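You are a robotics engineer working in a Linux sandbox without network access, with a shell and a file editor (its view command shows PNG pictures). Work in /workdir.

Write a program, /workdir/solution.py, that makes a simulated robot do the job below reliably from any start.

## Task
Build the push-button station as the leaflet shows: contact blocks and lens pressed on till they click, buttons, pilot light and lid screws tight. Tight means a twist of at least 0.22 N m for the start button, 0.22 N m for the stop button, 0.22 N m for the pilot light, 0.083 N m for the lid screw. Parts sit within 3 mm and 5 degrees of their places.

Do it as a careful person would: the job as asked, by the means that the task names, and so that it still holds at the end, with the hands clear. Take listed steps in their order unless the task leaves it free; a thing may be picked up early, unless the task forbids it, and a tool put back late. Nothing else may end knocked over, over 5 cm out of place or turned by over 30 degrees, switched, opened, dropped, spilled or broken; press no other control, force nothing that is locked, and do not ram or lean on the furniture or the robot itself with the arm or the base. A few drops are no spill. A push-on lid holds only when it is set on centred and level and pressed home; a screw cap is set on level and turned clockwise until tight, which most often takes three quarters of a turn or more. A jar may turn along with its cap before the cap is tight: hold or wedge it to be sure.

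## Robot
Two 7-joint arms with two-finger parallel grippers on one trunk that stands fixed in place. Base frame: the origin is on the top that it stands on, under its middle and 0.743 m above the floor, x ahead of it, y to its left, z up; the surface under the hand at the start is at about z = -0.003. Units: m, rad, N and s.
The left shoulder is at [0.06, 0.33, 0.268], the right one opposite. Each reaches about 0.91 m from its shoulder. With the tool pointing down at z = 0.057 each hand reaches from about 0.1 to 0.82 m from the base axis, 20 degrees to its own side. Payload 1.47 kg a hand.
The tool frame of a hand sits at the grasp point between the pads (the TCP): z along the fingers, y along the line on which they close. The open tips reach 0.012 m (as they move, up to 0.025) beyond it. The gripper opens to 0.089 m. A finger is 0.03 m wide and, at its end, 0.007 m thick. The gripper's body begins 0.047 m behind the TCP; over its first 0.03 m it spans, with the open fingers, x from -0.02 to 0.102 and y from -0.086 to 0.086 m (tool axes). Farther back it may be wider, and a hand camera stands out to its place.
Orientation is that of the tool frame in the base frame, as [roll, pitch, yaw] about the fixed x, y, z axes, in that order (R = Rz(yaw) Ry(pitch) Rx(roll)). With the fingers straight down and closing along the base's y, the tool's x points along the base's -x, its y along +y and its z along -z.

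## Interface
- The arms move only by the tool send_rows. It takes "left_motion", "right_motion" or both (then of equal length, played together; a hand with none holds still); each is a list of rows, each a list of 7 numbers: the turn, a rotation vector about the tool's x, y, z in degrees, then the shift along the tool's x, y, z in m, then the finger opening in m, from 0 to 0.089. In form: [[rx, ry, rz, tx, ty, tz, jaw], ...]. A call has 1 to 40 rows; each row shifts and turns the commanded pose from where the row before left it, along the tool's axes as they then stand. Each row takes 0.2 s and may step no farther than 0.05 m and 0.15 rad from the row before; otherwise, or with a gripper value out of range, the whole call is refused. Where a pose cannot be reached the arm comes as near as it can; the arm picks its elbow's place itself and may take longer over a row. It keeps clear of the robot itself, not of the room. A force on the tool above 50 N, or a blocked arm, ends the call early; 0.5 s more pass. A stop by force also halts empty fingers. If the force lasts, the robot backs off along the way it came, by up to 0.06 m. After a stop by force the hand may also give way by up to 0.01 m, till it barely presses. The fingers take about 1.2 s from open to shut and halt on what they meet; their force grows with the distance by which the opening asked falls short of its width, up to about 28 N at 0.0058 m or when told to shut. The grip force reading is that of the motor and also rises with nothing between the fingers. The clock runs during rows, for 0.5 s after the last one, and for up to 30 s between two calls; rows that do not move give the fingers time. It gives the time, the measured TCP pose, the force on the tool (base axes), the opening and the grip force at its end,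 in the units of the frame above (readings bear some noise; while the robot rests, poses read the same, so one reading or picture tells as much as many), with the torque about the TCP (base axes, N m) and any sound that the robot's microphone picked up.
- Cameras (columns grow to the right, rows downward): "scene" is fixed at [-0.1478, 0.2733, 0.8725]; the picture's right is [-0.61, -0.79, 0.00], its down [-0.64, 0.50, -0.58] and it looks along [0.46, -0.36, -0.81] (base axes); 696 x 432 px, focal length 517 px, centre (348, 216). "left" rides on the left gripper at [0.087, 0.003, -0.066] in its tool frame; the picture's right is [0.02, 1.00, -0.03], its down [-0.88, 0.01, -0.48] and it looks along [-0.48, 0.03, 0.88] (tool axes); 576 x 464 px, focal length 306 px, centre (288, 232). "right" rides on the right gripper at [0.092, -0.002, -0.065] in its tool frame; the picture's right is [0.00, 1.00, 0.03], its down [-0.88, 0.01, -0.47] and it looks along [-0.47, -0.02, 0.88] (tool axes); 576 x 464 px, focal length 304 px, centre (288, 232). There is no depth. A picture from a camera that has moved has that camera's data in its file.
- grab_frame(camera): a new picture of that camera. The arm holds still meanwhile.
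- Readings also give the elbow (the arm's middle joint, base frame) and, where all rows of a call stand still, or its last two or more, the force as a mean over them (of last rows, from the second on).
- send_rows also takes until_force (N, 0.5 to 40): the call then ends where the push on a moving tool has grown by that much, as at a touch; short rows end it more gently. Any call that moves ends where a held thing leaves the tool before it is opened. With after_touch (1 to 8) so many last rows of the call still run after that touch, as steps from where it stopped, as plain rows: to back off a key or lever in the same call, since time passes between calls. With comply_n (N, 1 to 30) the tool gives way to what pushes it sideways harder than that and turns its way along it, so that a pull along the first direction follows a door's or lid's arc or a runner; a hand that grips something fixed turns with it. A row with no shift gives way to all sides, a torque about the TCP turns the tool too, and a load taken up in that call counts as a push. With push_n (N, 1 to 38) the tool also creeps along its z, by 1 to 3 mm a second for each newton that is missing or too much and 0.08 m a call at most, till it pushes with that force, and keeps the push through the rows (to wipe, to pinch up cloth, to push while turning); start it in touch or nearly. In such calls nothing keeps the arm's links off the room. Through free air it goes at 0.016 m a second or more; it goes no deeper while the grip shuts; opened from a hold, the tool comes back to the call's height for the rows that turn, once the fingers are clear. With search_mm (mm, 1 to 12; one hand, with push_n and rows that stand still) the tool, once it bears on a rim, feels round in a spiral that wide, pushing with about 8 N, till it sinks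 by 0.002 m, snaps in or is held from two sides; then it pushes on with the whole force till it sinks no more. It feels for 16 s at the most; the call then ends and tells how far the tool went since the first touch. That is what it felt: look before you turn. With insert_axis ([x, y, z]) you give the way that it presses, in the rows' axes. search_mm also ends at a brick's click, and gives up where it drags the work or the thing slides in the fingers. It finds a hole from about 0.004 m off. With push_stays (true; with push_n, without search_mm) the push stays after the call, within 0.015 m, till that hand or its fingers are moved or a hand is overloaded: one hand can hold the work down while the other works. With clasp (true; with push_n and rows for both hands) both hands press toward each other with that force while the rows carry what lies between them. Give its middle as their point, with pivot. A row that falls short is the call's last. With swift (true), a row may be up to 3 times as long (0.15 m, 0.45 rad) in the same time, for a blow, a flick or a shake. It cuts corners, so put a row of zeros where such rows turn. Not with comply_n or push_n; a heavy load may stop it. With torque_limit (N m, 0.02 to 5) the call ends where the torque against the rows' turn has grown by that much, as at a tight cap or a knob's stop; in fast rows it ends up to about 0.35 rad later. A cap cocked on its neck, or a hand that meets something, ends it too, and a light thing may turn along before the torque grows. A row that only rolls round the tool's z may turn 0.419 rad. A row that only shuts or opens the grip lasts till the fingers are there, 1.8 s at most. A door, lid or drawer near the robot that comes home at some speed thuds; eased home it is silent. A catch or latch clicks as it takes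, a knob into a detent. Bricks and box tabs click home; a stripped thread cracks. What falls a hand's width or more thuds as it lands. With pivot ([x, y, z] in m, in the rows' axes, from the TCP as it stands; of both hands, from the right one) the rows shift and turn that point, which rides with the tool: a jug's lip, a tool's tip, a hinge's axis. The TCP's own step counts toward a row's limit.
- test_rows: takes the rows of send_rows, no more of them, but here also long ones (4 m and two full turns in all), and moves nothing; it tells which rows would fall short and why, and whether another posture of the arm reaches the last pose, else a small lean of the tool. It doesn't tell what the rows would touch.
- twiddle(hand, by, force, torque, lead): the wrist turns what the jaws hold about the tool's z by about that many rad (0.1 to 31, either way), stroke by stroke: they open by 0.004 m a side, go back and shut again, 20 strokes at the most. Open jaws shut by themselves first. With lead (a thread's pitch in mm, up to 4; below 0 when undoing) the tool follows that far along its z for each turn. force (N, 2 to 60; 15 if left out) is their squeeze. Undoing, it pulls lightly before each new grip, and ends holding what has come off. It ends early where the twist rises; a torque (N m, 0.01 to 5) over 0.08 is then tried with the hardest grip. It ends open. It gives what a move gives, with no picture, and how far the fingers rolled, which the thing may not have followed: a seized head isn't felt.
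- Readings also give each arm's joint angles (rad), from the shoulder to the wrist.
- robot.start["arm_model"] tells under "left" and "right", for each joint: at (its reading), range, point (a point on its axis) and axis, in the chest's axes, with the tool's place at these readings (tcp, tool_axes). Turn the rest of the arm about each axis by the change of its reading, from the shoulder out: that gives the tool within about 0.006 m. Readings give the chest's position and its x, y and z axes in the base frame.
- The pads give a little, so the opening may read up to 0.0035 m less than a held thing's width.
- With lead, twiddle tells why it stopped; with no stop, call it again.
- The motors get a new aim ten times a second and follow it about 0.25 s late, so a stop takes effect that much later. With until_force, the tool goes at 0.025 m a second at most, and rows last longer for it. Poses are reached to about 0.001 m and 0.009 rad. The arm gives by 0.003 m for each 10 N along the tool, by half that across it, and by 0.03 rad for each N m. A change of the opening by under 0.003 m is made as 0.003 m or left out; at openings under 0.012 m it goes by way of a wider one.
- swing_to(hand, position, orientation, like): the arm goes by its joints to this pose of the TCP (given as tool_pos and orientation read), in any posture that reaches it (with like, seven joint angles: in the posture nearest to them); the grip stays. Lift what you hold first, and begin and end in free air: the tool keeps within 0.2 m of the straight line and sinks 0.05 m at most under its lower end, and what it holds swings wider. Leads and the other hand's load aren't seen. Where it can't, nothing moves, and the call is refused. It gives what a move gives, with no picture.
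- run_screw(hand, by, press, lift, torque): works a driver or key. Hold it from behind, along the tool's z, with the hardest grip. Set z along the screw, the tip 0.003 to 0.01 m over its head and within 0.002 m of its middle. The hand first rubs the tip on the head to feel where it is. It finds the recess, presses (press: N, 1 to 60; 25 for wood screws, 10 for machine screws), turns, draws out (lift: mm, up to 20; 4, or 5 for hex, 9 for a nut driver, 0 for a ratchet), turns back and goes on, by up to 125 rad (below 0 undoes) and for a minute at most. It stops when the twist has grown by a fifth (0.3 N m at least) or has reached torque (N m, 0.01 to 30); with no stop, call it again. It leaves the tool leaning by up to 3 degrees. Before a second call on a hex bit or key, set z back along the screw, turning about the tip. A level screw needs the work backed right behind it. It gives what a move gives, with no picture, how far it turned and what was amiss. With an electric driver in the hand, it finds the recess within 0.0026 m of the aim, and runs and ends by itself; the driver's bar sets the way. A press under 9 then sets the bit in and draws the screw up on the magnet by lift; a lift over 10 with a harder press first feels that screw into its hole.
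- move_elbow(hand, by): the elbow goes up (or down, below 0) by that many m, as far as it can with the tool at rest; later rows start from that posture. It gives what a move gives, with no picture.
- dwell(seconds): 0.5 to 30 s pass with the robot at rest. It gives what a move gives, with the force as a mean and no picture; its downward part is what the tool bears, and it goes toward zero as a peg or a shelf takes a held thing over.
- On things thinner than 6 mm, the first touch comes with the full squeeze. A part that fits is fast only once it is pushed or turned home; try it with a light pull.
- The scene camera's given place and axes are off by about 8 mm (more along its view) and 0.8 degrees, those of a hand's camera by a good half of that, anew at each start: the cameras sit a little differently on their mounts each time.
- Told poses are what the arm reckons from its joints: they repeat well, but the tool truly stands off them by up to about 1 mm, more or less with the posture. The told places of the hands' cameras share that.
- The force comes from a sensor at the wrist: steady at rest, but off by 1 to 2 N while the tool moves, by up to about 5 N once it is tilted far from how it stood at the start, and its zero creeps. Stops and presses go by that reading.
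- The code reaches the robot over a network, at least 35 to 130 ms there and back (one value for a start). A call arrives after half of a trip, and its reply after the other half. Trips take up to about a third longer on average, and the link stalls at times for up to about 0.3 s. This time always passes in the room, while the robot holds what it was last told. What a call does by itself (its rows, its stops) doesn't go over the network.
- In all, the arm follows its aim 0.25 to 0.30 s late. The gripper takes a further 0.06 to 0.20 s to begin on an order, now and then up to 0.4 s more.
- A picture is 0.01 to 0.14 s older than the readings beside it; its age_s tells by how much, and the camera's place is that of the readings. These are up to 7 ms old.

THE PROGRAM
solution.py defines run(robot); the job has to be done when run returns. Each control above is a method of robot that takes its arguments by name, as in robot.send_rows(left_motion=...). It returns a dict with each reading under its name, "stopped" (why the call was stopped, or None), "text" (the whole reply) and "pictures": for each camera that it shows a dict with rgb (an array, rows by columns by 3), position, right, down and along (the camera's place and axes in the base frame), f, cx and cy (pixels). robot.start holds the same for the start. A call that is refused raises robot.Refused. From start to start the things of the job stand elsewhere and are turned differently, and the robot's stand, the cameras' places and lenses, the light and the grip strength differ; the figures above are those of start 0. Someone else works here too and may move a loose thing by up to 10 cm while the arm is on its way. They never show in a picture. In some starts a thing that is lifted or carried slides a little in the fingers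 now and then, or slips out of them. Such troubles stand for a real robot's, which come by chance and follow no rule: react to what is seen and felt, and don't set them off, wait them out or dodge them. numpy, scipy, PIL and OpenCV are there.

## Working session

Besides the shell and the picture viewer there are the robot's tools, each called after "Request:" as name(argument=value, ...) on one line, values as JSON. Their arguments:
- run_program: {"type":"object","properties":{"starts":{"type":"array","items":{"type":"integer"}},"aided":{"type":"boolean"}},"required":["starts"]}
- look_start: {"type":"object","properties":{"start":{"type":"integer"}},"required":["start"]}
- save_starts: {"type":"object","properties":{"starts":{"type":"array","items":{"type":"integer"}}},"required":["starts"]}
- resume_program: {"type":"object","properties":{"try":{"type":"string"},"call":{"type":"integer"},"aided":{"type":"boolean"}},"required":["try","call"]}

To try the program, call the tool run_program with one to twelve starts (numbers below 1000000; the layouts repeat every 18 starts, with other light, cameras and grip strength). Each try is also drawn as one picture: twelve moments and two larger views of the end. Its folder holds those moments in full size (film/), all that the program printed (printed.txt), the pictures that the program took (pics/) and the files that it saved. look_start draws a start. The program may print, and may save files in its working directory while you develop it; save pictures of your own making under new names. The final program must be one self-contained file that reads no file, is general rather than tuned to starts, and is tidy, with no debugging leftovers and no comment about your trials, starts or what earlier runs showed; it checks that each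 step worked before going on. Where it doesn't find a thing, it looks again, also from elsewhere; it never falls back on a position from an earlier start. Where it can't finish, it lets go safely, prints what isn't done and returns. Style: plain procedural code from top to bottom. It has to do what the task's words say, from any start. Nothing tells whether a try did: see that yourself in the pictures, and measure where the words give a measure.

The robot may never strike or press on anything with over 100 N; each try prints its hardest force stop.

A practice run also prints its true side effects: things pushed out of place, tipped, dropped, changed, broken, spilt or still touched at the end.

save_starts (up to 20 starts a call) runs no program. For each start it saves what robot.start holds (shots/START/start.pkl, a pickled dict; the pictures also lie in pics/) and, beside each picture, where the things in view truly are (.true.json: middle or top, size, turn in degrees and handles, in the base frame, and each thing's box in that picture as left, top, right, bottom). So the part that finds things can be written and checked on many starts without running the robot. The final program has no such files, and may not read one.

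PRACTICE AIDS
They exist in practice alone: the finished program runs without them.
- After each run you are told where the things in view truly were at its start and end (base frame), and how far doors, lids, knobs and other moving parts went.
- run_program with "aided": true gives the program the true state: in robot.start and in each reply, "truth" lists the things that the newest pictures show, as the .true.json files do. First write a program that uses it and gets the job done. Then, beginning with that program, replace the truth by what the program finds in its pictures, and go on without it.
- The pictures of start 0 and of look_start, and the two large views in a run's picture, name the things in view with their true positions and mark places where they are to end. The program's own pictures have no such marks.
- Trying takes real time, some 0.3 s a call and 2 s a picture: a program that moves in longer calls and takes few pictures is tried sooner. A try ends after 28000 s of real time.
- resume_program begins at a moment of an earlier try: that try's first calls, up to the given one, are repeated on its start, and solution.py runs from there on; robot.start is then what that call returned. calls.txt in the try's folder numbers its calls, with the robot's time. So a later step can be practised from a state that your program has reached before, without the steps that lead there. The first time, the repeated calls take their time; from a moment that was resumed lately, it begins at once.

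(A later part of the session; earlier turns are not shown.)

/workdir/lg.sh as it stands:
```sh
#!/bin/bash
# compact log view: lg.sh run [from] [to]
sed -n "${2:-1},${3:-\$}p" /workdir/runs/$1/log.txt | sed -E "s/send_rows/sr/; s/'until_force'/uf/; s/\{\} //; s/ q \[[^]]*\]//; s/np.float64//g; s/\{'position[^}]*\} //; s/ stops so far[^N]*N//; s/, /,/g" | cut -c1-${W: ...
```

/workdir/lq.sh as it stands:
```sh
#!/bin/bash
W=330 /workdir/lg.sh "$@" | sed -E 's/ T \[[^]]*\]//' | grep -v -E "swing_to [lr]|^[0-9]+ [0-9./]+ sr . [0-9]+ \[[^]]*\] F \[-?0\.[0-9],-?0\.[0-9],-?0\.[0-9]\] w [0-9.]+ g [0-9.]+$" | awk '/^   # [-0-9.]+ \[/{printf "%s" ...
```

```bash
cd /workdir && cat src/p4_motion.py
```

```text
# ---------------------------------------------------------------- arms: kinematics and room

def load_arms(start):
    chest, axes = np.array(start["chest position"]), np.array(start["chest axes"]).T
    S["arm"] = {}
    for hand in HANDS:
        model = start["arm_model"][hand]
        S["arm"][hand] = {"at": np.array(model["at"]), "range": np.array(model["range"]),
                          "point": np.array(model["point"]) @ axes.T + chest, "axis": unit(model["axis"]) @ axes.T,
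                          "tcp": axes @ model["tcp"] + chest, "R": spin(rotvec(axes @ np.array(model["tool_axes"]).T))}


def shoulder(hand):
    return S["arm"][hand]["point"][0]


def from_columns(points):
    """The level distance from the nearest of the shoulders and the mast between them."""
    return np.min([norm(points[..., :2] - foot[:2]) for foot in (*map(shoulder, HANDS), 0 * EZ)], 0)


def other_hand(hand):
    return HANDS[1 - HANDS.index(hand)]


def forward(hand, q):
    """Tool places, tool axes, joint points and joint axes for an array of postures."""
    arm = S["arm"][hand]
    R, t, points, axes = np.tile(np.eye(3), (len(q), 1, 1)), np.zeros((len(q), 3)), [], []
    for i, (point, axis) in enumerate(zip(arm["point"], arm["axis"])):
        points.append(R @ point + t)
        axes.append(R @ axis)
        R = R @ spin(np.outer(q[:, i] - arm["at"][i], axis))
        t = points[-1] - R @ point
    return R @ arm["tcp"] + t, R @ arm["R"], np.stack(points, 1), np.stack(axes, 1)


def inverse(hand, p, R, q, rounds=30, margin=0.02):
    """Postures with a high elbow for arrays of poses, starting from q, and what they miss by."""
    low, high = S["arm"][hand]["range"].T + [[margin], [-margin]]
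    low[5] = 2 * margin
    for k in range(rounds):
        p0, R0, points, axes = forward(hand, q)
        miss = np.c_[p - p0, 0.3 * rotvec(R @ R0.transpose(0, 2, 1))][..., None]
        JT = np.concatenate([np.cross(axes, p0[:, None] - points), 0.3 * axes], 2)
        drift = (-q * [0, 0, 0.3, 0, 0.05, 0, 0] * (k < rounds - 5))[..., None]
        for _ in range(2):
            J = JT.transpose(0, 2, 1)
            step = (drift + JT @ np.linalg.solve(J @ JT + 1e-4 * np.eye(6), miss - J @ drift))[..., 0]
            JT = JT * ~((q <= low) & (step < 0) | (q >= high) & (step > 0))[..., None]
        q = np.clip(q + step / np.maximum(1, np.abs(step).max(1, keepdims=True) / 0.5), low, high)
    return q, norm(miss[..., 0])


def strain(hand, q):
    """A cost that grows as postures near a joint's stop, a stretched arm or a straight wrist."""
    low, high = S["arm"][hand]["range"].T
    slack = np.minimum(q - low, high - q)
    return (np.sum(np.maximum(0.45 - slack, 0) ** 2, 1) * 12 + np.abs(q[:, 2]) + 0.25 * np.abs(q[:, 4])
            + 0.08 * np.abs(q[:, 6]) + 4 * np.maximum(0.9 - q[:, 3], 0) + 3 * np.maximum(0.45 - q[:, 5], 0)
            + np.maximum(-0.9 - q[:, 1], 0) + np.maximum(np.abs(q[:, 4]) - 1.3, 0))


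def postures(hand, poses):
    """The easiest posture for each pose and its cost, which is infinite out of reach."""
    p, R = (np.array([pose[k] for pose in poses]) for k in (0, 1))
    wrist = p - 0.25 * R[:, :, 2] - shoulder(hand)
    swivel = np.arctan2(wrist[:, 1], wrist[:, 0]) * np.sign(S["arm"][hand]["axis"][0][2])
    seeds = np.repeat([[0, 0, 0, 2, 0, 1.2, roll] for roll in (-2.0, 0.0, 2.0)], len(p), axis=0)
    seeds[:, 0] = np.tile(swivel, 3)
    q, miss = inverse(hand, np.tile(p, (3, 1)), np.tile(R, (3, 1, 1)), seeds, margin=0.08)
    cost = (strain(hand, q) + (miss > 0.5 * MM) * (100 + 1000 * miss)).reshape(3, -1)
    return q.reshape(3, -1, 7)[cost.argmin(0), np.arange(len(p))], np.where(cost.min(0) < 100, cost.min(0), np.inf)


def gripper_boxes(jaw):
    """Low and high corners of the boxes that hold one half of the gripper, in tool axes."""
    w, t = jaw / MM / 2, pad_tip(jaw) / MM
    return np.array([[(-15.7, w, -47), (15.7, w + 7, t + 1)], [(-7.5, w, -47), (7.5, w + 14, t - 14)],
                     [(-19, w, -47), (19, w + 28, t - 38)], [(-20, 0, -80), (20, max(w + 42, 60), -47)],
                     [(20, 0, -140), (102, 24, -47)], [(-40, 0, -150), (40, 60, -77)],
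                     [(-46, 0, -290), (46, 46, -150)]]) * MM


def lowest(boxes, up):
    """The least height of the gripper's boxes over the tool point, for an upward way in tool axes."""
    ups = np.array([up, up * [1, -1, 1]])[:, None]
    return np.minimum(boxes[:, 0] * ups, boxes[:, 1] * ups).sum(-1).min()


def over_table(p, R, jaw):
    return p[2] - S["table"] + lowest(gripper_boxes(jaw)[2:], R[2])


def clearance(p, R, jaw, cloud):
    """The gripper's distance from the cloud and the wall; the table counts for all but the fingers."""
    boxes, (normal, distance) = gripper_boxes(jaw), S["wall"]
    least = min(over_table(p, R, jaw), distance - p @ normal + lowest(boxes, -normal @ R) - 0.05)
    local = (cloud - p) @ R
    local[:, 1] = np.abs(local[:, 1])
    local = local[(local[:, 1] < 0.13) & (np.abs(local[:, 0] - 0.03) < 0.12) & (local[:, 2] < 0.07)]
    for k, (low, high) in enumerate(boxes):
        out = np.maximum(low - local, local - high)
        gap = norm(np.maximum(out, 0)).min(initial=0.04)
        least = min(least, gap if k < 3 else gap - 4 * MM)
    return min(least, 0.036)


def spine(hand, q):
    """Points along the arm: six from the wrist to the elbow, then the upper arm, the hand and its camera."""
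    p, R, points = (value[0] for value in forward(hand, q[None])[:3])
    return np.vstack([np.linspace(points[5], points[3], 6), np.linspace(points[2], points[1], 5),
                      p + np.array([(0, 0, -0.24), (0, 0, -0.17), (0, 0, -0.1), (0.06, 0, -0.1)]) @ R.T])


def arm_clearance(points, cloud):
    """The distance of the arm along these points from the table, the wall and the cloud."""
    forearm = points[:6]
    tall = cloud[cloud[:, 2] > forearm[:, 2].min() - 0.11]
    return min(norm(tall[:, None] - forearm).min(initial=1.0), forearm[:, 2].min() - S["table"],
               S["wall"][1] - (forearm @ S["wall"][0]).max() - 0.03) - 0.06


def self_clearance(hand, points, other=None):
    """Its distance from the mast and from the other arm as it rests."""
    other = S["resting"][other_hand(hand)] if other is None else other
    return min(norm(points[:, :2]).min() - 0.095, norm(other[:, None] - points).min() - 0.135)


def placed(without=()):
    """The parts whose places are known and that are in no hand; what is seated goes with the base."""
    parts = [part for part in S["parts"] if part["t"] is not None and "held" not in part
             and not any(part is other for other in without)]
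    return [part for part in parts if not part.get("seated") or parts[0] is S["base"]]


def obstacles(without=(), coarse=False, held=True):
    """Points on the fixtures, on the placed parts and, unless that is to be planned anew, on the hand that holds the station."""
    cloud = np.vstack([S["fixtures"]] + [to_world(part, part["shape"]["cloud"]) for part in placed(without)]
                      + ([S["brace"]["cloud"]] if held and S["brace"] else []))
    if coarse:
        cell = np.floor(cloud / 0.012).astype(np.int64) @ [1, 1000, 1000000]
        cloud = cloud[np.unique(cell, return_index=True)[1]]
    return cloud


# ---------------------------------------------------------------- arms: moves

def forget(part):
    """Notes that the part is no longer where it was thought to be."""
    part.update(hint=middle(part), t=None, seated=False)
    part.pop("held", None)


def command(control, **arguments):
    """Calls the robot and follows what the hands hold."""
    reply = S["last"] = getattr(S["robot"], control)(**arguments)
    S["heard"] += str(reply.get("heard", ""))
    for part in S["parts"]:
        if "held" in part:
            hold(part["held"], part, *part["in hand"])
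            if "left the tool" in str(reply["stopped"]) or reading(part["held"], "width") < part["width"] - 4 * MM:
                forget(part)
                raise RuntimeError(f"the {part['kind']} slipped out of the fingers")
    return reply


def hold(hand, part, offset, axes):
    """Notes how the part sits in the hand."""
    p, R = tool(hand)
    part.update({"held": hand, "in hand": (offset, axes), "t": p + R @ offset, "R": R @ axes})


def reading(hand, name):
    return np.array(S["last"][f"{hand}_{name}"], float)


def tool(hand):
    return reading(hand, "tool_pos"), Rotation.from_euler("xyz", reading(hand, "orientation")).as_matrix()


def aim(hand):
    """The pose from which the next row starts: the last one asked, unless the free tool reads otherwise."""
    (p, R), (p0, R0) = tool(hand), S["aim"].get(hand, tool(hand))
    if norm(reading(hand, "force") - S["unloaded"][hand]) > 2.5:
        return p0, R0
    if norm(p - p0) > 1.3 * MM or norm(rotvec(R0.T @ R)) > 0.012:
        return p, R
    return p0 + 0.3 * (p - p0), R0 @ spin(0.3 * rotvec(R0.T @ R))


def send(hand, rows, **options):
    for first in range(0, len(rows), 40):
        motion = [[float(value) for value in row] for row in rows[first:first + 40]]
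        reply = command("send_rows", **{f"{hand}_motion": motion}, **options)
        if reply["stopped"] or "push_n" in options:
            S["aim"].pop(hand, None)
        if reply["stopped"]:
            break
    return reply


def hold_still(hand, rows=1, **options):
    return send(hand, [[0] * 6 + [S["jaw"][hand]]] * rows, **options)


def set_jaw(hand, jaw):
    S["jaw"][hand] = float(np.clip(jaw, 0, OPEN))
    hold_still(hand)
    return float(reading(hand, "width"))


def move(hand, p, R=None, step=0.035, **options):
    """Takes the tool along a straight line."""
    p0, R0 = aim(hand)
    twist = np.zeros(3) if R is None else rotvec(R0.T @ R)
    count = int(np.ceil(max(norm(p - p0) / step, norm(twist) / 0.13, 1)))
    rows = [[*np.degrees(twist / count), *((p - p0) @ R0 @ spin(twist * k / count) / count), S["jaw"][hand]]
            for k in range(count)]
    S["aim"][hand] = p, R0 if R is None else R
    return send(hand, rows, **options)


def line_poses(start, end, gap=0.03):
    twist = rotvec(start[1].T @ end[1])
    shares = np.linspace(0, 1, int(max(norm(end[0] - start[0]) / gap, norm(twist) / 0.25)) + 2)
    return start[0] + np.outer(shares, end[0] - start[0]), start[1] @ spin(np.outer(shares, twist))


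def follow(hand, q, start, end):
    """The posture in which a straight move ends, or None where the arm cannot follow it."""
    for p, R in zip(*line_poses(start, end, 0.06)):
        q, miss = inverse(hand, p[None], R[None], q[None], 8)
        q = q[0]
        if miss[0] > MM:
            return None
    return q


def path_clearance(hand, places, axes, cloud):
    """The least room that the gripper and what it holds have along these poses."""
    least = min(clearance(p, R, max(S["jaw"][hand], 0.04), cloud) for p, R in zip(places, axes))
    for part in S["parts"]:
        if part.get("held") == hand:
            offset, axes_in_hand = part["in hand"]
            points = to_world({**part, "t": offset, "R": axes_in_hand}, part["shape"]["outline"])
            for p, R in zip(places, axes):
                world = points @ R.T + p
                near = cloud[(cloud[:, 2] > world[:, 2].min() - 0.04) & (norm(cloud - p) < 0.2)]
                least = min(least, norm(near[:, None] - world).min(initial=1.0) - 0.008, world[:, 2].min() - S["table"])
    return least


def raised(hand, pose, q, height):
    """The pose lifted to a height: clear of the robot's columns, off the wrist's stop and within the arm's length."""
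    p, R, arm = vec(*pose[0][:2], max(pose[0][2], height)), pose[1], S["arm"][hand]
    rise = p[2] - pose[0][2]
    outs = p + np.clip(0.23 - from_columns(p), 0, rise) * np.array([turn(EZ, azimuth)[:, 0] for azimuth in range(-60, 61, 20)])
    p = outs[np.argmax(from_columns(outs) + 0.3 * outs[:, 0])]
    roll = np.clip(np.clip(q[6], -2.7, 2.7) - q[6], -4 * rise, 4 * rise)
    wrist = p - 0.25 * R[:, 2] - shoulder(hand)
    excess = norm(wrist[:2]) - np.sqrt(max(0.68 ** 2 - wrist[2] ** 2, 0.01))
    return p - unit(wrist * [1, 1, 0]) * np.clip(excess, 0, rise), R @ spin(roll * arm["axis"][6] @ arm["R"])


def is_clear(hand, start, end, cloud):
    """Whether a straight move has room enough, or at least nearly as much as its ends have."""
    places, axes = line_poses(start, end, 0.015)
    ends = path_clearance(hand, places[[0, -1]], axes[[0, -1]], cloud)
    return path_clearance(hand, places, axes, cloud) >= min(0.02, 0.8 * ends - MM, ends)


def swing_clearance(hand, q0, q1, cloud):
    path = q0 + np.outer(np.linspace(0, 1, int(np.abs(q1 - q0).max() / 0.12) + 4), q1 - q0)
    (places, axes), spines = forward(hand, path)[:2], [spine(hand, q) for q in path[::2]]
    return min(path_clearance(hand, places, axes, cloud), places[:, 2].min() - S["table"] - 0.04,
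               *(min(arm_clearance(points, cloud), self_clearance(hand, points) + 0.015) for points in spines))


def work_with(hand):
    """Clears the other hand away and takes over the table's height as this hand reckons it."""
    if S["working"] != hand:
        if not S["brace"]:
            park(S["working"])
        step = S["level"].get(hand, S["table"]) - S["table"]
        for part in placed():
            part["t"] = part["t"] + EZ * step
        S.update(working=hand, table=S["table"] + step)


def travel(hand, p, R):
    """Takes the hand from free air to a pose in free air, over whatever stands between."""
    work_with(hand)
    need(fly(hand, p, R), f"the {hand} arm did not get through")


def park_pose(hand):
    """Out to the hand's side or, where the wall is near, up beside its shoulder."""
    side, (normal, distance) = np.sign(shoulder(hand)[1]), S["wall"]
    room = distance - shoulder(hand) @ normal - 0.19
    azimuth, out = side * 80, vec(0.44, 0, 0.08)
    if room < max(0.25, turn(EZ, azimuth) @ out @ normal):
        azimuth, out = heading(normal) - side * np.degrees(np.arccos(np.clip(room / 0.26, -1, 1))), vec(0.26, 0, 0.2)
    return shoulder(hand) + turn(EZ, azimuth) @ out, pointing_down(azimuth)


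def park(hand):
    fly(hand, *park_pose(hand))
    S["resting"] = {side: spine(side, postures(side, [park_pose(side)])[0][0]) for side in HANDS}


def swing(hand, q, pose=None, splits=3):
    """Goes by the joints to a posture. A wide arc is done in halves, so that the robot does not cut it short."""
    path = np.linspace(reading(hand, "joint angles"), q, 9)
    places, axes = forward(hand, path)[:2]
    chord, pose = np.linspace(places[0], places[-1], 30), pose or (places[-1], axes[-1])
    if not splits or norm(places[:, None] - chord).min(1).max() < 0.12 and places[:, 2].min() > chord[:, 2].min() - 0.035:
        try:
            command("swing_to", hand=hand, position=pose[0].tolist(), like=q.tolist(),
                    orientation=Rotation.from_matrix(pose[1]).as_euler("xyz").tolist())
            S["aim"][hand] = pose
            return not S["last"]["stopped"]
        except S["robot"].Refused:
            splits = min(splits, 1)
    return splits > 0 and swing(hand, path[4], None, splits - 1) and swing(hand, q, pose, splits - 1)


def swing_route(hand, q0, q1, cloud, room):
    """The postures by which the arm gets from one to the other: directly, or drawn in on the way."""
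    for share in (1, 0.5, 0.7, 0.3):
        via = q0 + share * (q1 - q0)
        if share < 1:
            via[1:6] = -0.45, 0, 2.15, 0, 1.44
        if swing_clearance(hand, q0, via, cloud) > room and (share == 1 or swing_clearance(hand, via, q1, cloud) > room):
            return [via, q1][share == 1:]
    return []


def goes_straight(hand, pose, q1, cloud):
    """Whether a straight move gets to the pose unhindered, and in about this posture."""
    q = follow(hand, reading(hand, "joint angles"), tool(hand), pose)
    return q is not None and np.abs(q - q1).max() < 0.5 and is_clear(hand, tool(hand), pose, cloud)


def fly(hand, p, R):
    cloud, start, q0 = obstacles(coarse=True), tool(hand), reading(hand, "joint angles")
    q1 = postures(hand, [(p, R)])[0][0]
    if norm(p - start[0]) < 0.15 and norm(rotvec(start[1].T @ R)) < 0.6 and goes_straight(hand, (p, R), q1, cloud):
        return not move(hand, p, R)["stopped"]
    for room, height in itertools.product((0.018, 0.004), (0.09, 0.12, 0.15, 0.19, 0.25, 0.32, 0.39)):
        over_start, over_goal = raised(hand, start, q0, S["table"] + height), raised(hand, (p, R), q1, S["table"] + height)
        qa, qb = follow(hand, q0, start, over_start), follow(hand, q1, (p, R), over_goal)
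        stages = [] if qb is None else swing_route(hand, q0 if qa is None else qa, qb, cloud, room)
        if stages and is_clear(hand, start, over_start, cloud) and is_clear(hand, over_goal, (p, R), cloud):
            if norm(over_start[0] - start[0]) > 5 * MM and move(hand, *over_start)["stopped"]:
                return False
            if not all(swing(hand, q, over_goal if q is stages[-1] else None) for q in stages):
                if S["last"]["stopped"] or not goes_straight(hand, over_goal, qb, cloud) or move(hand, *over_goal)["stopped"]:
                    return False
            return (norm(over_goal[0] - p) < 2 * MM or not move(hand, p, R)["stopped"]) and norm(tool(hand)[0] - p) < 0.01
    return False
```

Request:
run_program(starts=[0,8,13,11], aided=true)

```text
start 0: the program ran to its end; ended at 1137 s after 623 calls; force stops 0; side effects: none; picture: runs/043_start0/film.png
truly, at the start (base frame, m): button box base middle [0.339, -0.104, 0.024], turned -98.0 degrees; cable grommet middle [0.334, 0.081, 0.006], turned -97.0 degrees; blanking grommet middle [0.457, -0.252, 0.006], turned -76.0 degrees; button box lid middle [0.373, 0.236, 0.015], turned -158.0 degrees; green legend plate middle [0.515, -0.371, -0.001], turned 177.0 degrees; red legend plate middle [0.384, -0.471, -0.001], turned -113.0 degrees; white legend plate middle [0.262, -0.249, -0.001], turned -119.0 degrees; green contact block middle [0.375, -0.3, 0.003], turned 163.0 degrees; green contact block middle [0.223, 0.121, 0.003], turned 79.0 degrees; red contact block middle [0.477, 0.1, 0.003], turned 89.0 degrees; red contact block middle [0.445, -0.141, 0.003], turned 160.0 degrees; white contact block middle [0.186, 0.012, 0.003], turned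 127.0 degrees; blue contact block middle [0.429, -0.046, 0.003], turned -178.0 degrees; start button middle [0.209, -0.556, 0.013], turned -30.0 degrees; stop button middle [0.431, -0.365, 0.014], turned -80.0 degrees; pilot light middle [0.159, -0.406, 0.013], turned 155.0 degrees
truly, at the end (base frame, m): button box base middle [0.284, -0.031, 0.024], turned -93.0 degrees; cable grommet middle [0.334, 0.081, 0.006], turned -97.0 degrees; blanking grommet middle [0.457, -0.252, 0.006], turned -76.0 degrees; button box lid middle [0.284, -0.032, 0.039], turned -92.0 degrees; green legend plate middle [0.515, -0.371, -0.001], turned 177.0 degrees; red legend plate middle [0.384, -0.471, -0.001], turned -113.0 degrees; white legend plate middle [0.278, -0.082, 0.056], turned -92.0 degrees; green contact block middle [0.375, -0.3, 0.003], turned 163.0 degrees; green contact block middle [0.223, 0.121, 0.003], turned 79.0 degrees; red contact block middle [0.477, 0.1, 0.003], turned 89.0 degrees; red contact block middle [0.445, -0.141, 0.003], turned 160.0 degrees; white contact block middle [0.186, 0.012, 0.003], turned 127.0 degrees; blue contact block middle [0.429, -0.046, 0.003], turned -178.0 degrees; start button middle [0.209, -0.556, 0.013], turned -30.0 degrees; stop button middle [0.431, -0.365, 0.014], turned -80.0 degrees; pilot light middle [0.285, -0.082, 0.06], turned -134.0 degrees
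[69] Setback: the base slipped out of the fingers
[623] Not done: green block, green block, red block, red block, white block, blue block, black grommet, white grommet, green plate, red plate, start button, stop button

start 8: the program ran to its end; ended at 1156 s after 607 calls; force stops 0; side effects: none; picture: runs/043_start8/film.png
truly, at the start (base frame, m): button box base middle [0.314, -0.189, 0.026], turned -76.0 degrees; cable grommet middle [0.402, 0.221, 0.006], turned 126.0 degrees; blanking grommet middle [0.47, -0.052, 0.006], turned 109.0 degrees; button box lid middle [0.41, 0.079, 0.016], turned -84.0 degrees; green legend plate middle [0.477, -0.295, -0.001], turned 107.0 degrees; red legend plate middle [0.407, -0.244, -0.001], turned -69.0 degrees; white legend plate middle [0.373, -0.409, -0.001], turned 128.0 degrees; red contact block middle [0.075, -0.165, 0.003], turned 149.0 degrees; red contact block middle [0.469, -0.131, 0.003], turned 23.0 degrees; white contact block middle [0.101, 0.077, 0.003], turned -47.0 degrees; blue contact block middle [0.396, -0.182, 0.003], turned -103.0 degrees; start button middle [0.366, -0.485, 0.014], turned 20.0 degrees; stop button middle [0.539, -0.455, 0.015], turned -44.0 degrees; pilot light middle [0.217, -0.341, 0.014], turned 176.0 degrees; amber lens middle [0.167, -0.247, 0.004], turned 51.0 degrees; lid screw middle [0.143, -0.577, 0.0], turned -82.0 degrees
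truly, at the end (base frame, m): button box base middle [0.247, 0.13, 0.026], turned -100.0 degrees; cable grommet middle [0.402, 0.221, 0.006], turned 126.0 degrees; blanking grommet middle [0.47, -0.052, 0.006], turned 109.0 degrees; button box lid middle [0.248, 0.131, 0.042], turned -100.0 degrees; green legend plate middle [0.477, -0.295, -0.001], turned 107.0 degrees; red legend plate middle [0.407, -0.244, -0.001], turned -69.0 degrees; white legend plate middle [0.234, 0.077, 0.061], turned -102.0 degrees; green contact block middle [0.296, -0.004, 0.003], turned -142.0 degrees; green contact block middle [0.24, -0.027, 0.003], turned -66.0 degrees; red contact block middle [0.075, -0.165, 0.003], turned 149.0 degrees; red contact block middle [0.469, -0.131, 0.003], turned 23.0 degrees; white contact block middle [0.101, 0.077, 0.003], turned -47.0 degrees; blue contact block middle [0.396, -0.182, 0.003], turned -103.0 degrees; start button middle [0.366, -0.485, 0.014], turned 20.0 degrees; stop button middle [0.539, -0.455, 0.015], turned -44.0 degrees; pilot light middle [0.242, 0.075, 0.066], turned 87.0 degrees
[605] Not done: green block, green block, red block, red block, white block, blue block, black grommet, white grommet, green plate, red plate, start button, stop button

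start 13: the program ran to its end; ended at 1599 s after 871 calls; force stops 0; side effects: none; picture: runs/043_start13/film.png
truly, at the start (base frame, m): button box base middle [0.184, -0.054, 0.02], turned -114.0 degrees; cable grommet middle [0.234, 0.208, 0.001], turned -115.0 degrees; blanking grommet middle [0.477, 0.338, 0.001], turned 114.0 degrees; button box lid middle [0.411, 0.308, 0.011], turned -96.0 degrees; green legend plate middle [0.357, -0.039, -0.006], turned 134.0 degrees; red legend plate middle [0.413, -0.25, -0.006], turned -72.0 degrees; white legend plate middle [0.463, -0.042, -0.006], turned -180.0 degrees; green contact block middle [0.33, 0.351, -0.002], turned -89.0 degrees; green contact block middle [0.367, 0.04, -0.002], turned 174.0 degrees; red contact block middle [0.287, 0.415, -0.002], turned 18.0 degrees; red contact block middle [0.293, 0.197, -0.002], turned -83.0 degrees; white contact block middle [0.245, 0.347, -0.002], turned 169.0 degrees; blue contact block middle [0.354, 0.115, -0.002], turned -110.0 degrees; stop button middle [0.39, -0.179, 0.009], turned 177.0 degrees; pilot light middle [0.561, -0.26, 0.009], turned 51.0 degrees; amber lens middle [0.351, -0.043, -0.001], turned -63.0 degrees
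truly, at the end (base frame, m): button box base middle [0.273, 0.022, 0.02], turned -91.0 degrees; cable grommet middle [0.234, 0.208, 0.001], turned -115.0 degrees; blanking grommet middle [0.477, 0.338, 0.001], turned 114.0 degrees; button box lid middle [0.274, 0.022, 0.035], turned -91.0 degrees; green legend plate middle [0.357, -0.039, -0.006], turned 134.0 degrees; red legend plate middle [0.413, -0.25, -0.006], turned -72.0 degrees; white legend plate middle [0.27, -0.032, 0.054], turned -91.0 degrees; green contact block middle [0.33, 0.351, -0.002], turned -89.0 degrees; green contact block middle [0.367, 0.04, -0.002], turned 174.0 degrees; red contact block middle [0.287, 0.415, -0.002], turned 18.0 degrees; red contact block middle [0.293, 0.197, -0.002], turned -83.0 degrees; white contact block middle [0.245, 0.347, -0.002], turned 169.0 degrees; blue contact block middle [0.354, 0.115, -0.002], turned -110.0 degrees; start button middle [0.205, -0.234, 0.008], turned 70.0 degrees; stop button middle [0.39, -0.179, 0.009], turned 177.0 degrees; pilot light middle [0.277, -0.032, 0.058], turned -114.0 degrees
[59] Setback: the base was not found
[391] Setback: a screw did not get tight
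[763] Setback: the lens was not found
[871] Setback: the lens was not found
CRASH

start 11: the program ran to its end; ended at 1045 s after 542 calls; force stops 0; side effects: none; picture: runs/043_start11/film.png
truly, at the start (base frame, m): button box base middle [0.442, -0.396, 0.025], turned 122.0 degrees; cable grommet middle [0.446, -0.112, 0.005], turned -33.0 degrees; blanking grommet middle [0.347, 0.1, 0.005], turned -32.0 degrees; button box lid middle [0.292, 0.066, 0.015], turned -38.0 degrees; green legend plate middle [0.594, -0.194, -0.002], turned -67.0 degrees; red legend plate middle [0.351, -0.234, -0.002], turned -105.0 degrees; white legend plate middle [0.854, -0.192, -0.002], turned -147.0 degrees; green contact block middle [0.403, -0.18, 0.002], turned -154.0 degrees; green contact block middle [0.283, -0.007, 0.002], turned 42.0 degrees; red contact block middle [0.355, -0.111, 0.002], turned -30.0 degrees; red contact block middle [0.188, 0.05, 0.002], turned 69.0 degrees; white contact block middle [0.251, -0.161, 0.002], turned 41.0 degrees; blue contact block middle [0.298, -0.349, 0.002], turned 50.0 degrees; start button middle [0.545, -0.54, 0.013], turned -132.0 degrees; stop button middle [0.484, -0.235, 0.014], turned -41.0 degrees; pilot light middle [0.521, -0.092, 0.013], turned 120.0 degrees
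truly, at the end (base frame, m): button box base middle [0.182, -0.098, 0.025], turned -101.0 degrees; cable grommet middle [0.446, -0.112, 0.005], turned -33.0 degrees; blanking grommet middle [0.347, 0.1, 0.005], turned -32.0 degrees; button box lid middle [0.183, -0.097, 0.041], turned -101.0 degrees; green legend plate middle [0.594, -0.194, -0.002], turned -67.0 degrees; red legend plate middle [0.351, -0.234, -0.002], turned -105.0 degrees; white legend plate middle [0.17, -0.15, 0.059], turned -102.0 degrees; green contact block middle [0.403, -0.18, 0.002], turned -154.0 degrees; green contact block middle [0.283, -0.007, 0.002], turned 42.0 degrees; red contact block middle [0.355, -0.111, 0.002], turned -30.0 degrees; red contact block middle [0.188, 0.05, 0.002], turned 69.0 degrees; white contact block middle [0.251, -0.161, 0.002], turned 41.0 degrees; blue contact block middle [0.298, -0.349, 0.002], turned 50.0 degrees; start button middle [0.545, -0.54, 0.013], turned -132.0 degrees; stop button middle [0.484, -0.235, 0.014], turned -41.0 degrees; pilot light middle [0.176, -0.152, 0.064], turned 34.0 degrees
[542] Not done: green block, green block, red block, red block, white block, blue block, black grommet, white grommet, green plate, red plate, start button, stop button
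```

View /workdir/runs/043_start0/film.png

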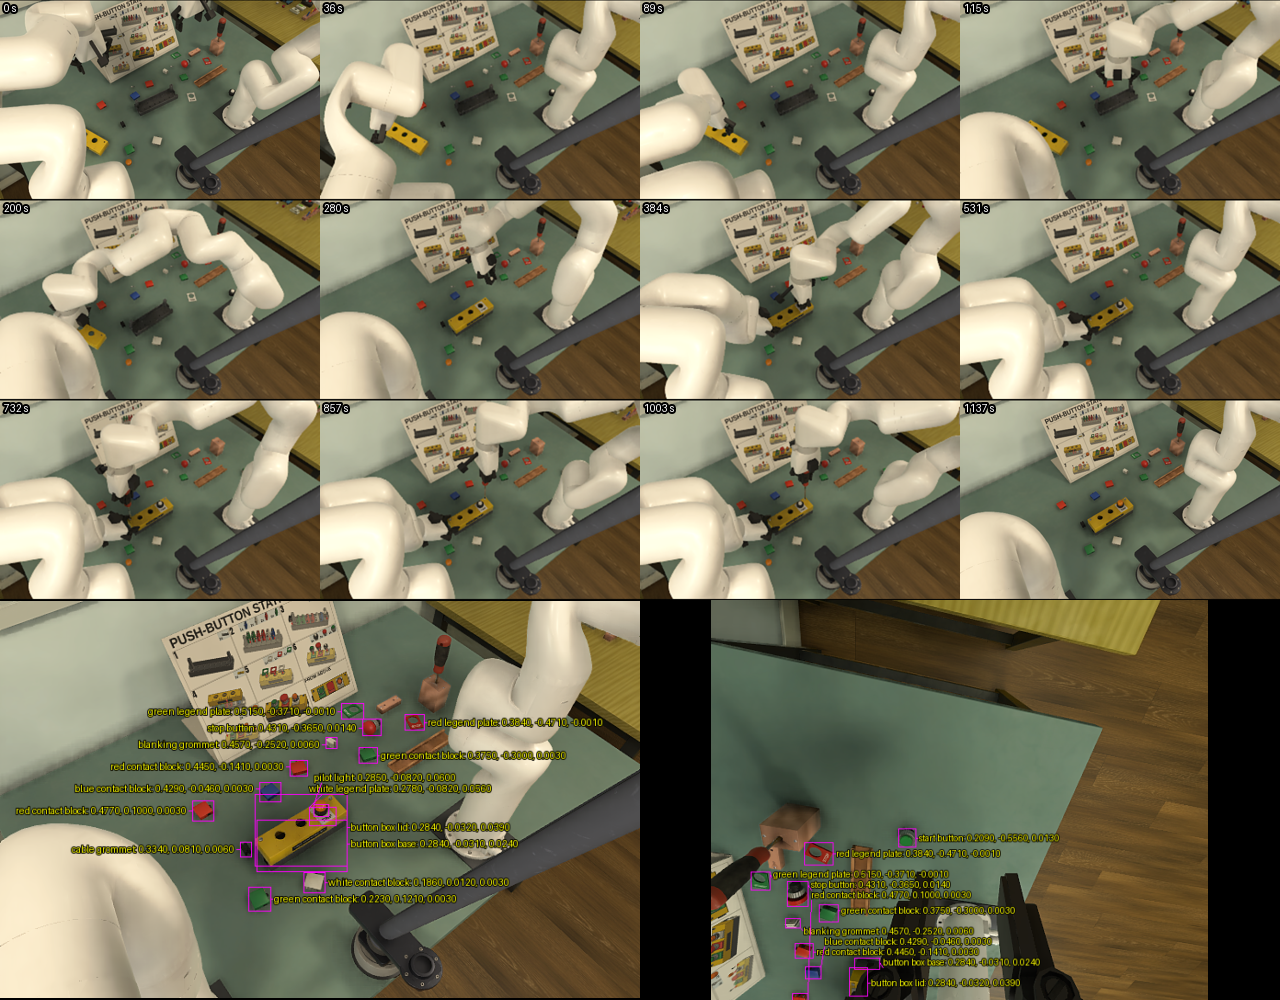

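```bash
cd /workdir; grep -n '^==' runs/043_start0/log.txt; for r in 0 8 11 13; do echo == $r; grep -E 'wring|brace' runs/043_start$r/log.txt | cut -c1-120; done
```

```text
43:== calibrate  cpu 7
83:== place_station  cpu 63
98:== place_station  cpu 64
115:== install lid cpu 71
149:== install white plate cpu 72
183:== install pilot button cpu 73
248:== tighten_button pilot button cpu 82
317:== install screw cpu 84
348:== install screw cpu 85
410:== tighten_screws  cpu 87
815:== install lens cpu 94
850:== park  cpu 97
== 0
   # brace left [-95.4, 0.0, 52.6] 1.5 18 cpu 1.2
   # wring 0.35
   # brace left [-100.0, 0.0, 61.9] 2.42 1 cpu 0.9
   # brace left [-100.0, 0.0, 61.9] 2.42 1 cpu 0.6
   # wring 0.14
   # brace left [-100.0, 0.0, 61.9] 2.42 4 cpu 0.6
   # wring 0.13
== 8
   # brace left [-108.1, 0.0, 66.5] 1.59 19 cpu 1.0
   # wring 0.31
   # brace left [-108.1, 0.0, 66.5] 1.59 1 cpu 0.9
   # brace left [-108.1, 0.0, 66.5] 1.59 1 cpu 0.7
   # wring 0.14
   # brace left [-108.1, 0.0, 66.5] 1.59 5 cpu 0.7
   # wring 0.14
== 11
   # brace left [-98.8, 0.0, 51.2] 1.76 19 cpu 0.8
   # wring 0.37
   # brace left [-106.1, 0.0, 65.4] 2.59 1 cpu 0.7
   # brace left [-106.1, 0.0, 65.4] 2.59 1 cpu 0.4
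   # wring 0.13
   # brace left [-106.1, 0.0, 65.4] 2.59 5 cpu 0.5
   # wring 0.15
== 13
   # brace left [-96.9, 0.0, 50.7] 1.91 17 cpu 1.0
   # wring 0.51
   # brace left [-102.4, 0.0, 59.2] 2.53 1 cpu 0.9
   # brace left [-102.4, 0.0, 59.2] 2.53 1 cpu 0.6
   # brace left [-102.4, 0.0, 59.2] 2.55 1 cpu 0.9
   # brace left [-102.4, 0.0, 59.2] 2.55 1 cpu 0.6
   # wring 0.14
   # brace left [-102.4, 0.0, 59.2] 2.55 5 cpu 0.6
   # wring 0.14
```

```bash
cd /workdir && ./lq.sh 043_start0 410 620 | cut -c1-200 | head -120
```

```text
== tighten_screws  cpu 87
296 snap right 608
299 snap right 610
302 snap right 613
307 snap left 620
   # refit box [1.1,0.7,-0.6] -0.2 0.66
308 529.3/621 sr l 6 {uf: 8} [288.4,69.9,59.7] F [0.9,-0.3,0.0] w 0.0748 g 0.1
   # brace left [-100.0,0.0,61.9] 2.42 1 cpu 0.9
312 539.7/640 sr r 20 {uf: 5} [408.8,-556.4,166.0] F [0.2,0.5,-0.3] w 0.06 g 0.0
314 543.6/647 sr r 7 [410.0,-555.3,246.0] F [0.1,0.4,-1.4] w 0.0288 g 28.1
   # brace left [-100.0,0.0,61.9] 2.42 1 cpu 0.6
315 545.7/653 sr r 3 [409.6,-555.2,316.3] F [0.2,0.1,-1.7] w 0.0288 g 27.7
318 552.5/669 sr r 3 [305.9,56.5,240.3] F [0.2,0.3,-1.3] w 0.0288 g 27.9
319 snap right 669
   # inhand driver [0.1,-0.1,-0.1] [0.3,-0.3,0.2] 0.79
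   # refit box [-0.3,-2.6,0.2] 0.1 0.61
320 553.6/672 sr r 1 [306.5,57.1,226.0] F [0.4,0.3,-1.3] w 0.0288 g 27.8
321 554.4/674 sr r 1 [302.7,53.8,225.3] F [0.3,0.4,-1.2] w 0.0288 g 27.7
322 556.3/678 sr r 17 {uf: 2.5} [303.0,54.1,223.1] F [0.4,0.1,0.2] w 0.0288 g 28.7 stopped in row 7 (right hand): TOUCH
   # over driver [-0.6,-3.0,2.8] 
323 557.0/679 sr r 1 [302.8,53.9,225.9] F [0.5,0.3,-1.3] w 0.0288 g 27.6
324 557.8/681 sr r 1 [304.9,54.0,225.4] F [0.2,0.6,-1.3] w 0.0288 g 27.5
325 560.2/686 sr r 17 {uf: 2.5} [305.6,54.6,221.2] F [0.5,1.1,-0.2] w 0.0288 g 28.5 stopped in row 9 (right hand): TOUCH
   # over driver [-0.5,0.9,0.8] 
326 561.0/688 sr r 1 [305.4,54.5,221.1] F [0.2,-0.2,6.2] w 0.0288 g 27.8
327 564.6/697 sr r 13 {'torque_limit': 0.06} [307.0,54.8,220.1] F [-0.1,0.3,4.9] w 0.0288 g 27.7
   # over driver [-0.7,0.8,-0.3] 
328 565.4/698 sr r 1 [306.4,54.0,225.9] F [0.3,0.3,-1.3] w 0.0288 g 27.9
329 568.5/706 sr r 13 [305.7,54.6,225.4] F [0.2,0.4,-1.1] w 0.0288 g 27.8
330 570.9/711 sr r 17 {uf: 2.5} [305.3,54.7,221.1] F [-0.6,0.5,0.2] w 0.0288 g 27.5 stopped in row 9 (right hand): TOUCH
   # over driver [-0.3,-0.1,0.7] 
331 571.7/713 sr r 1 [306.1,54.6,221.2] F [-1.3,-0.1,4.7] w 0.0288 g 27.4
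332 575.3/722 sr r 13 {'torque_limit': 0.06} [307.1,54.0,219.8] F [-0.5,-0.1,3.3] w 0.0288 g 27.8
   # over driver [0.3,1.4,-0.6] 
333 576.0/724 sr r 1 [306.3,54.5,225.9] F [0.0,0.3,-1.0] w 0.0288 g 27.6
335 581.7/735 sr r 17 {uf: 2.5} [305.6,53.7,220.5] F [0.3,0.3,-1.1] w 0.0288 g 28.0 stopped in row 10 (right hand): TOUCH
   # over driver [-0.5,0.9,0.1] 
336 582.5/737 sr r 1 [305.8,54.2,220.1] F [-0.3,-0.4,3.7] w 0.0288 g 27.7
337 585.7/744 sr r 13 {'torque_limit': 0.06} [306.3,55.1,219.8] F [0.0,0.1,3.8] w 0.0288 g 27.9
   # over driver [0.5,0.9,-0.6] 
338 586.4/746 sr r 1 [306.3,54.4,226.1] F [0.3,0.4,-1.4] w 0.0288 g 28.0
339 589.6/753 sr r 13 [306.0,54.4,226.0] F [0.1,0.3,-1.1] w 0.0284 g 28.3
340 592.2/759 sr r 17 {uf: 2.5} [305.6,54.6,220.7] F [0.1,0.4,0.0] w 0.0284 g 27.8 stopped in row 10 (right hand): TOUCH
   # over driver [-0.4,-0.2,0.3] 
341 593.0/760 sr r 1 [305.9,55.1,220.6] F [-0.7,-0.9,6.5] w 0.0284 g 27.9
342 596.1/769 sr r 13 {'torque_limit': 0.06} [306.3,54.6,219.5] F [0.0,0.3,4.6] w 0.0284 g 27.9
   # over driver [0.0,0.3,-0.9] 
343 596.9/771 sr r 1 [305.6,53.8,225.2] F [0.3,0.7,-1.5] w 0.0284 g 28.4
344 600.1/780 sr r 13 [305.5,53.8,225.5] F [0.4,0.4,-1.1] w 0.0284 g 28.2
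345 602.8/787 sr r 17 {uf: 2.5} [305.6,54.3,219.7] F [0.3,0.6,0.3] w 0.0284 g 27.9 stopped in row 11 (right hand): TOUCH
   # over driver [-0.4,0.1,-0.7] 
346 603.6/789 sr r 1 [305.9,54.8,219.7] F [-0.6,-0.9,6.7] w 0.0284 g 27.6
347 607.2/799 sr r 13 {'torque_limit': 0.06} [306.3,55.8,219.2] F [-0.4,-0.6,4.4] w 0.0284 g 27.4
   # over driver [-0.1,0.7,-1.2] 
348 607.9/802 sr r 1 [305.4,54.4,225.1] F [0.1,0.5,-1.4] w 0.0284 g 27.8
349 611.1/811 sr r 13 [305.2,54.2,225.5] F [0.1,0.4,-1.2] w 0.0284 g 27.8
350 614.3/819 sr r 17 {uf: 2.5} [305.2,54.8,216.7] F [0.1,0.5,-0.5] w 0.0284 g 27.7 stopped in row 13 (right hand): TOUCH
   # over driver [-1.0,0.3,-3.8] 
351 615.1/821 sr r 1 [305.2,54.7,225.2] F [0.3,0.2,-1.3] w 0.0284 g 27.7
352 615.9/823 sr r 1 [306.0,53.9,226.1] F [0.3,0.1,-1.4] w 0.0284 g 27.4
353 619.1/831 sr r 17 {uf: 2.5} [306.2,54.9,217.8] F [0.4,0.2,-1.4] w 0.0284 g 27.7 stopped in row 13 (right hand): TOUCH
   # over driver [-1.0,1.0,-2.7] 
354 619.8/834 sr r 1 [306.0,54.4,226.0] F [0.4,0.3,-1.3] w 0.0284 g 27.5
355 620.6/836 sr r 1 [304.3,53.3,225.3] F [0.2,0.4,-1.1] w 0.0284 g 28.1
356 623.9/845 sr r 17 {uf: 2.5} [305.3,54.1,218.0] F [1.1,0.4,0.1] w 0.0284 g 27.7 stopped in row 14 (right hand): TOUCH
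   # over driver [-0.7,0.2,-2.5] 
357 624.6/847 sr r 1 [304.3,53.4,225.3] F [0.3,0.4,-1.3] w 0.0284 g 28.1
358 625.4/849 sr r 1 [306.9,53.9,226.6] F [0.3,0.4,-1.0] w 0.0284 g 28.0
359 629.1/860 sr r 17 {uf: 2.5} [306.3,54.4,216.6] F [-0.1,0.4,-0.2] w 0.0284 g 28.1 stopped in row 16 (right hand): TOUCH
   # over driver [-0.9,0.8,-3.9] 
360 629.9/862 sr r 1 [306.2,53.8,225.7] F [0.5,0.5,-1.2] w 0.0284 g 27.6
361 630.7/864 sr r 1 [305.5,55.1,225.5] F [0.4,0.2,-1.5] w 0.0284 g 27.8
362 634.0/873 sr r 17 {uf: 2.5} [306.2,55.2,216.6] F [0.4,0.4,0.3] w 0.0284 g 27.5 stopped in row 14 (right hand): TOUCH
   # over driver [-0.9,1.0,-3.9] 
363 634.8/876 sr r 1 [305.6,54.8,225.9] F [0.1,0.5,-1.1] w 0.0284 g 28.0
364 635.6/878 sr r 1 [303.6,52.5,225.6] F [0.3,0.5,-1.1] w 0.0284 g 27.7
365 638.2/885 sr r 17 {uf: 2.5} [303.7,52.9,219.8] F [0.3,0.3,0.3] w 0.0284 g 27.6 stopped in row 11 (right hand): TOUCH
   # over driver [1.4,-1.5,-0.6] 
366 639.0/887 sr r 1 [304.0,53.4,219.7] F [-0.2,-0.8,7.0] w 0.0284 g 27.4
367 642.2/897 sr r 13 {'torque_limit': 0.06} [305.2,54.0,219.6] F [-0.7,-0.9,7.2] w 0.0284 g 28.1
   # over driver [0.5,-1.2,-0.8] 
368 643.0/899 sr r 1 [304.6,52.8,225.1] F [0.5,0.4,-1.5] w 0.0284 g 28.0
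370 648.7/913 sr r 17 {uf: 2.5} [303.8,52.8,219.5] F [0.2,0.3,0.2] w 0.0284 g 27.6 stopped in row 10 (right hand): TOUCH
   # over driver [1.2,-1.7,-0.9] 
371 649.4/916 sr r 1 [303.9,53.0,219.5] F [-0.1,-0.4,6.3] w 0.0284 g 27.8
372 652.6/925 sr r 13 {'torque_limit': 0.06} [304.6,54.1,219.2] F [0.4,1.5,3.4] w 0.0284 g 28.5
   # over driver [-1.1,-1.0,-1.2] 
373 653.4/928 sr r 1 [303.8,53.3,224.9] F [0.5,0.4,-1.8] w 0.0284 g 28.4
374 656.5/937 sr r 13 [303.4,52.3,226.2] F [0.5,0.3,-1.2] w 0.0284 g 27.8
375 659.3/945 sr r 17 {uf: 2.5} [303.8,52.6,219.3] F [0.6,0.4,0.3] w 0.0284 g 28.2 stopped in row 11 (right hand): TOUCH
   # over driver [1.3,-1.4,-1.1] 
376 660.1/947 sr r 1 [303.6,53.4,219.2] F [-0.2,-0.9,7.0] w 0.0284 g 27.7
377 663.6/958 sr r 13 {'torque_limit': 0.06} [304.7,54.9,219.1] F [0.4,0.7,6.1] w 0.0284 g 27.9
   # over driver [-1.5,-1.3,-1.3] 
378 664.4/960 sr r 1 [303.2,53.2,225.8] F [0.6,0.4,-1.2] w 0.0284 g 27.5
379 667.6/969 sr r 13 [304.7,53.2,225.6] F [0.6,0.3,-1.2] w 0.0284 g 28.0
380 670.9/977 sr r 17 {uf: 2.5} [304.8,53.5,217.4] F [0.8,0.9,-0.3] w 0.0284 g 27.9 stopped in row 14 (right hand): TOUCH
   # over driver [-0.4,0.5,-3.1] 
381 671.6/979 sr r 1 [304.6,52.6,225.9] F [0.6,0.4,-1.3] w 0.0284 g 27.6
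383 675.5/990 sr r 17 {uf: 2.5} [305.2,53.1,219.1] F [0.3,0.0,0.2] w 0.0284 g 27.5 stopped in row 13 (right hand): TOUCH
   # over driver [2.0,0.0,-1.3] 
384 676.2/992 sr r 1 [305.4,52.8,219.0] F [0.2,-2.3,6.9] w 0.0284 g 27.6
385 679.4/1001 sr r 13 {'torque_limit': 0.06} [305.6,52.7,218.8] F [-1.4,-0.9,6.7] w 0.0284 g 27.7
   # over driver [0.3,-1.4,-1.6] 
386 680.2/1003 sr r 1 [305.1,52.3,225.8] F [0.2,0.3,-1.1] w 0.0284 g 27.8
387 683.3/1013 sr r 13 [305.4,52.5,225.7] F [0.7,0.2,-1.0] w 0.0284 g 28.0
388 686.3/1020 sr r 17 {uf: 2.5} [305.2,52.6,219.1] F [0.6,0.1,0.2] w 0.0284 g 27.7 stopped in row 12 (right hand): TOUCH
   # over driver [1.9,-0.2,-1.3] 
389 687.1/1022 sr r 1 [305.5,53.1,219.0] F [-0.7,-0.9,7.2] w 0.0284 g 28.1
390 690.6/1032 sr r 13 {'torque_limit': 0.06} [304.8,53.1,218.7] F [-0.9,0.3,5.0] w 0.0284 g 27.8
   # over driver [0.6,-0.7,-1.8] 
391 691.4/1034 sr r 1 [305.3,52.0,225.4] F [0.3,0.5,-1.4] w 0.0284 g 28.3
392 694.6/1043 sr r 13 [305.1,51.9,225.7] F [0.4,0.5,-1.0] w 0.0284 g 28.2
393 697.6/1051 sr r 17 {uf: 2.5} [305.3,51.9,218.9] F [0.7,0.2,0.0] w 0.0284 g 28.3 stopped in row 12 (right hand): TOUCH
   # over driver [2.2,-0.3,-1.6] 
394 698.4/1053 sr r 1 [305.5,52.1,218.9] F [-0.2,-1.1,6.5] w 0.0284 g 27.8
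395 701.6/1062 sr r 13 {'torque_limit': 0.06} [305.2,52.3,218.8] F [-0.1,-0.3,6.6] w 0.0284 g 28.2
   # over driver [1.8,-0.5,-1.7] 
396 702.3/1064 sr r 1 [304.4,51.2,225.3] F [0.2,0.2,-1.3] w 0.0284 g 27.7
```

```bash
cd /workdir && ./lq.sh 043_start0 790 860 | cut -c1-260
```

```text
   # inhand driver [-0.6,0.3,-1.9] [-0.4,0.5,-0.3] 0.47
576 1060.9/2165 sr r 1 [404.9,-557.4,241.4] F [0.5,1.1,-1.0] w 0.0284 g 27.5
577 1062.8/2171 sr r 21 {uf: 6} [404.9,-557.1,224.6] F [0.1,1.0,0.1] w 0.0284 g 27.9 stopped in row 7 (right hand): TOUCH
579 1065.5/2180 sr r 21 {uf: 6} [404.1,-557.3,224.7] F [0.2,1.2,0.4] w 0.0284 g 28.4 stopped in row 7 (right hand): TOUCH
581 1068.2/2190 sr r 21 {uf: 6} [404.6,-560.1,224.5] F [0.4,1.0,0.6] w 0.0284 g 28.0 stopped in row 7 (right hand): TOUCH
582 1069.0/2193 sr r 1 [405.1,-556.0,240.7] F [0.7,1.3,-0.9] w 0.0284 g 27.8
583 1070.9/2200 sr r 21 {uf: 6} [405.6,-556.4,224.5] F [0.3,1.6,0.6] w 0.0284 g 28.1 stopped in row 7 (right hand): TOUCH
585 1073.6/2209 sr r 21 {uf: 6} [402.7,-558.9,224.4] F [0.3,1.1,0.6] w 0.0284 g 28.0 stopped in row 7 (right hand): TOUCH
587 1076.3/2218 sr r 21 {uf: 6} [406.8,-559.0,224.5] F [0.5,1.4,0.4] w 0.0284 g 27.6 stopped in row 7 (right hand): TOUCH
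588 1077.1/2220 sr r 1 [403.4,-555.8,241.4] F [0.7,0.9,-1.2] w 0.0284 g 28.2
589 1079.0/2226 sr r 21 {uf: 6} [404.1,-555.6,224.6] F [0.5,1.5,0.3] w 0.0284 g 27.6 stopped in row 7 (right hand): TOUCH
590 1079.8/2229 sr r 1 [402.9,-560.7,240.8] F [0.8,0.7,-1.1] w 0.0284 g 27.7
591 1081.7/2236 sr r 21 {uf: 6} [403.2,-560.5,224.4] F [0.6,0.9,0.8] w 0.0284 g 27.7 stopped in row 7 (right hand): TOUCH
593 1087.3/2256 sr r 21 {uf: 6} [407.7,-556.4,157.1] F [1.1,0.9,-0.7] w 0.0284 g 28.0
595 1090.2/2265 sr r 6 [407.1,-557.3,242.3] F [0.5,1.0,-0.2] w 0.0545 g 0.0
CHECKPOINT 598
== install lens cpu 94
   # plancpu 2.6
   # take lens 4.04 right [180.0,154.4,4.5] grip [0.0,0.0,26.9] w 23.4 lean 0 0 to 0
604 1110.6/2286 sr r 1 [179.8,154.1,88.9] F [0.4,1.1,0.1] w 0.0352 g 0.1
605 snap right 2286
   # refit lens [1.7,-1.2,0.0] 0.4 0.83
607 1113.7/2288 sr r 5 {uf: 7.0} [181.8,153.2,27.3] F [0.4,0.9,-0.1] w 0.0352 g 0.0
608 1115.1/2289 sr r 4 {uf: 4.0} [181.8,153.3,23.5] F [0.1,1.1,0.3] w 0.0352 g 0.1
609 1116.4/2290 sr r 1 [181.8,153.4,23.5] F [0.4,1.1,0.1] w 0.0232 g 28.1
611 1118.4/2293 sr r 1 [191.8,144.2,86.7] F [0.6,1.3,-0.1] w 0.0232 g 27.8
613 snap right 2296
   # inhand lens [-0.0,-0.1,-0.0] [0.0,-0.0,-0.0] 0.59
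   # refit box [-0.4,0.4,-0.1] 0.0 0.76
615 1122.7/2299 sr r 2 {uf: 7.0} [285.0,-82.8,106.5] F [0.4,1.0,0.3] w 0.0232 g 27.8
616 1125.3/2303 sr r 10 {uf: 4.0} [285.0,-82.2,97.1] F [0.6,1.3,0.1] w 0.0232 g 27.5
   # over lens [-0.3,-0.0,1.2] 
   # over lens [-0.3,-0.0,1.2] 
617 1127.0/2307 sr r 6 {'push_n': 30} [287.6,-79.6,93.6] F [-6.0,-5.4,31.5] w 0.0232 g 27.9 heard: snap
618 1128.8/2311 sr r 6 {'push_n': 1.5} [285.2,-82.8,93.8] F [0.1,1.3,1.0] w 0.0232 g 28.2
619 1129.8/2313 sr r 1 [285.1,-82.8,93.7] F [0.4,1.2,0.0] w 0.0291 g 0.0
620 1131.0/2313 sr r 3 [285.1,-82.7,153.0] F [0.4,1.1,0.1] w 0.0291 g 0.1
621 snap right 2314
   # over lens [0.2,0.0,0.1] seen
   # sits lens True 1 0.74
   # TRUE [('button box b',[284.0,-31.0,24.0],-93.0,0)]
CHECKPOINT 621
== park  cpu 97
!! Not done: green block,green block,red block,red block,white block,blue block,black grommet,white grommet,green plate,red plate,start button,stop button
```

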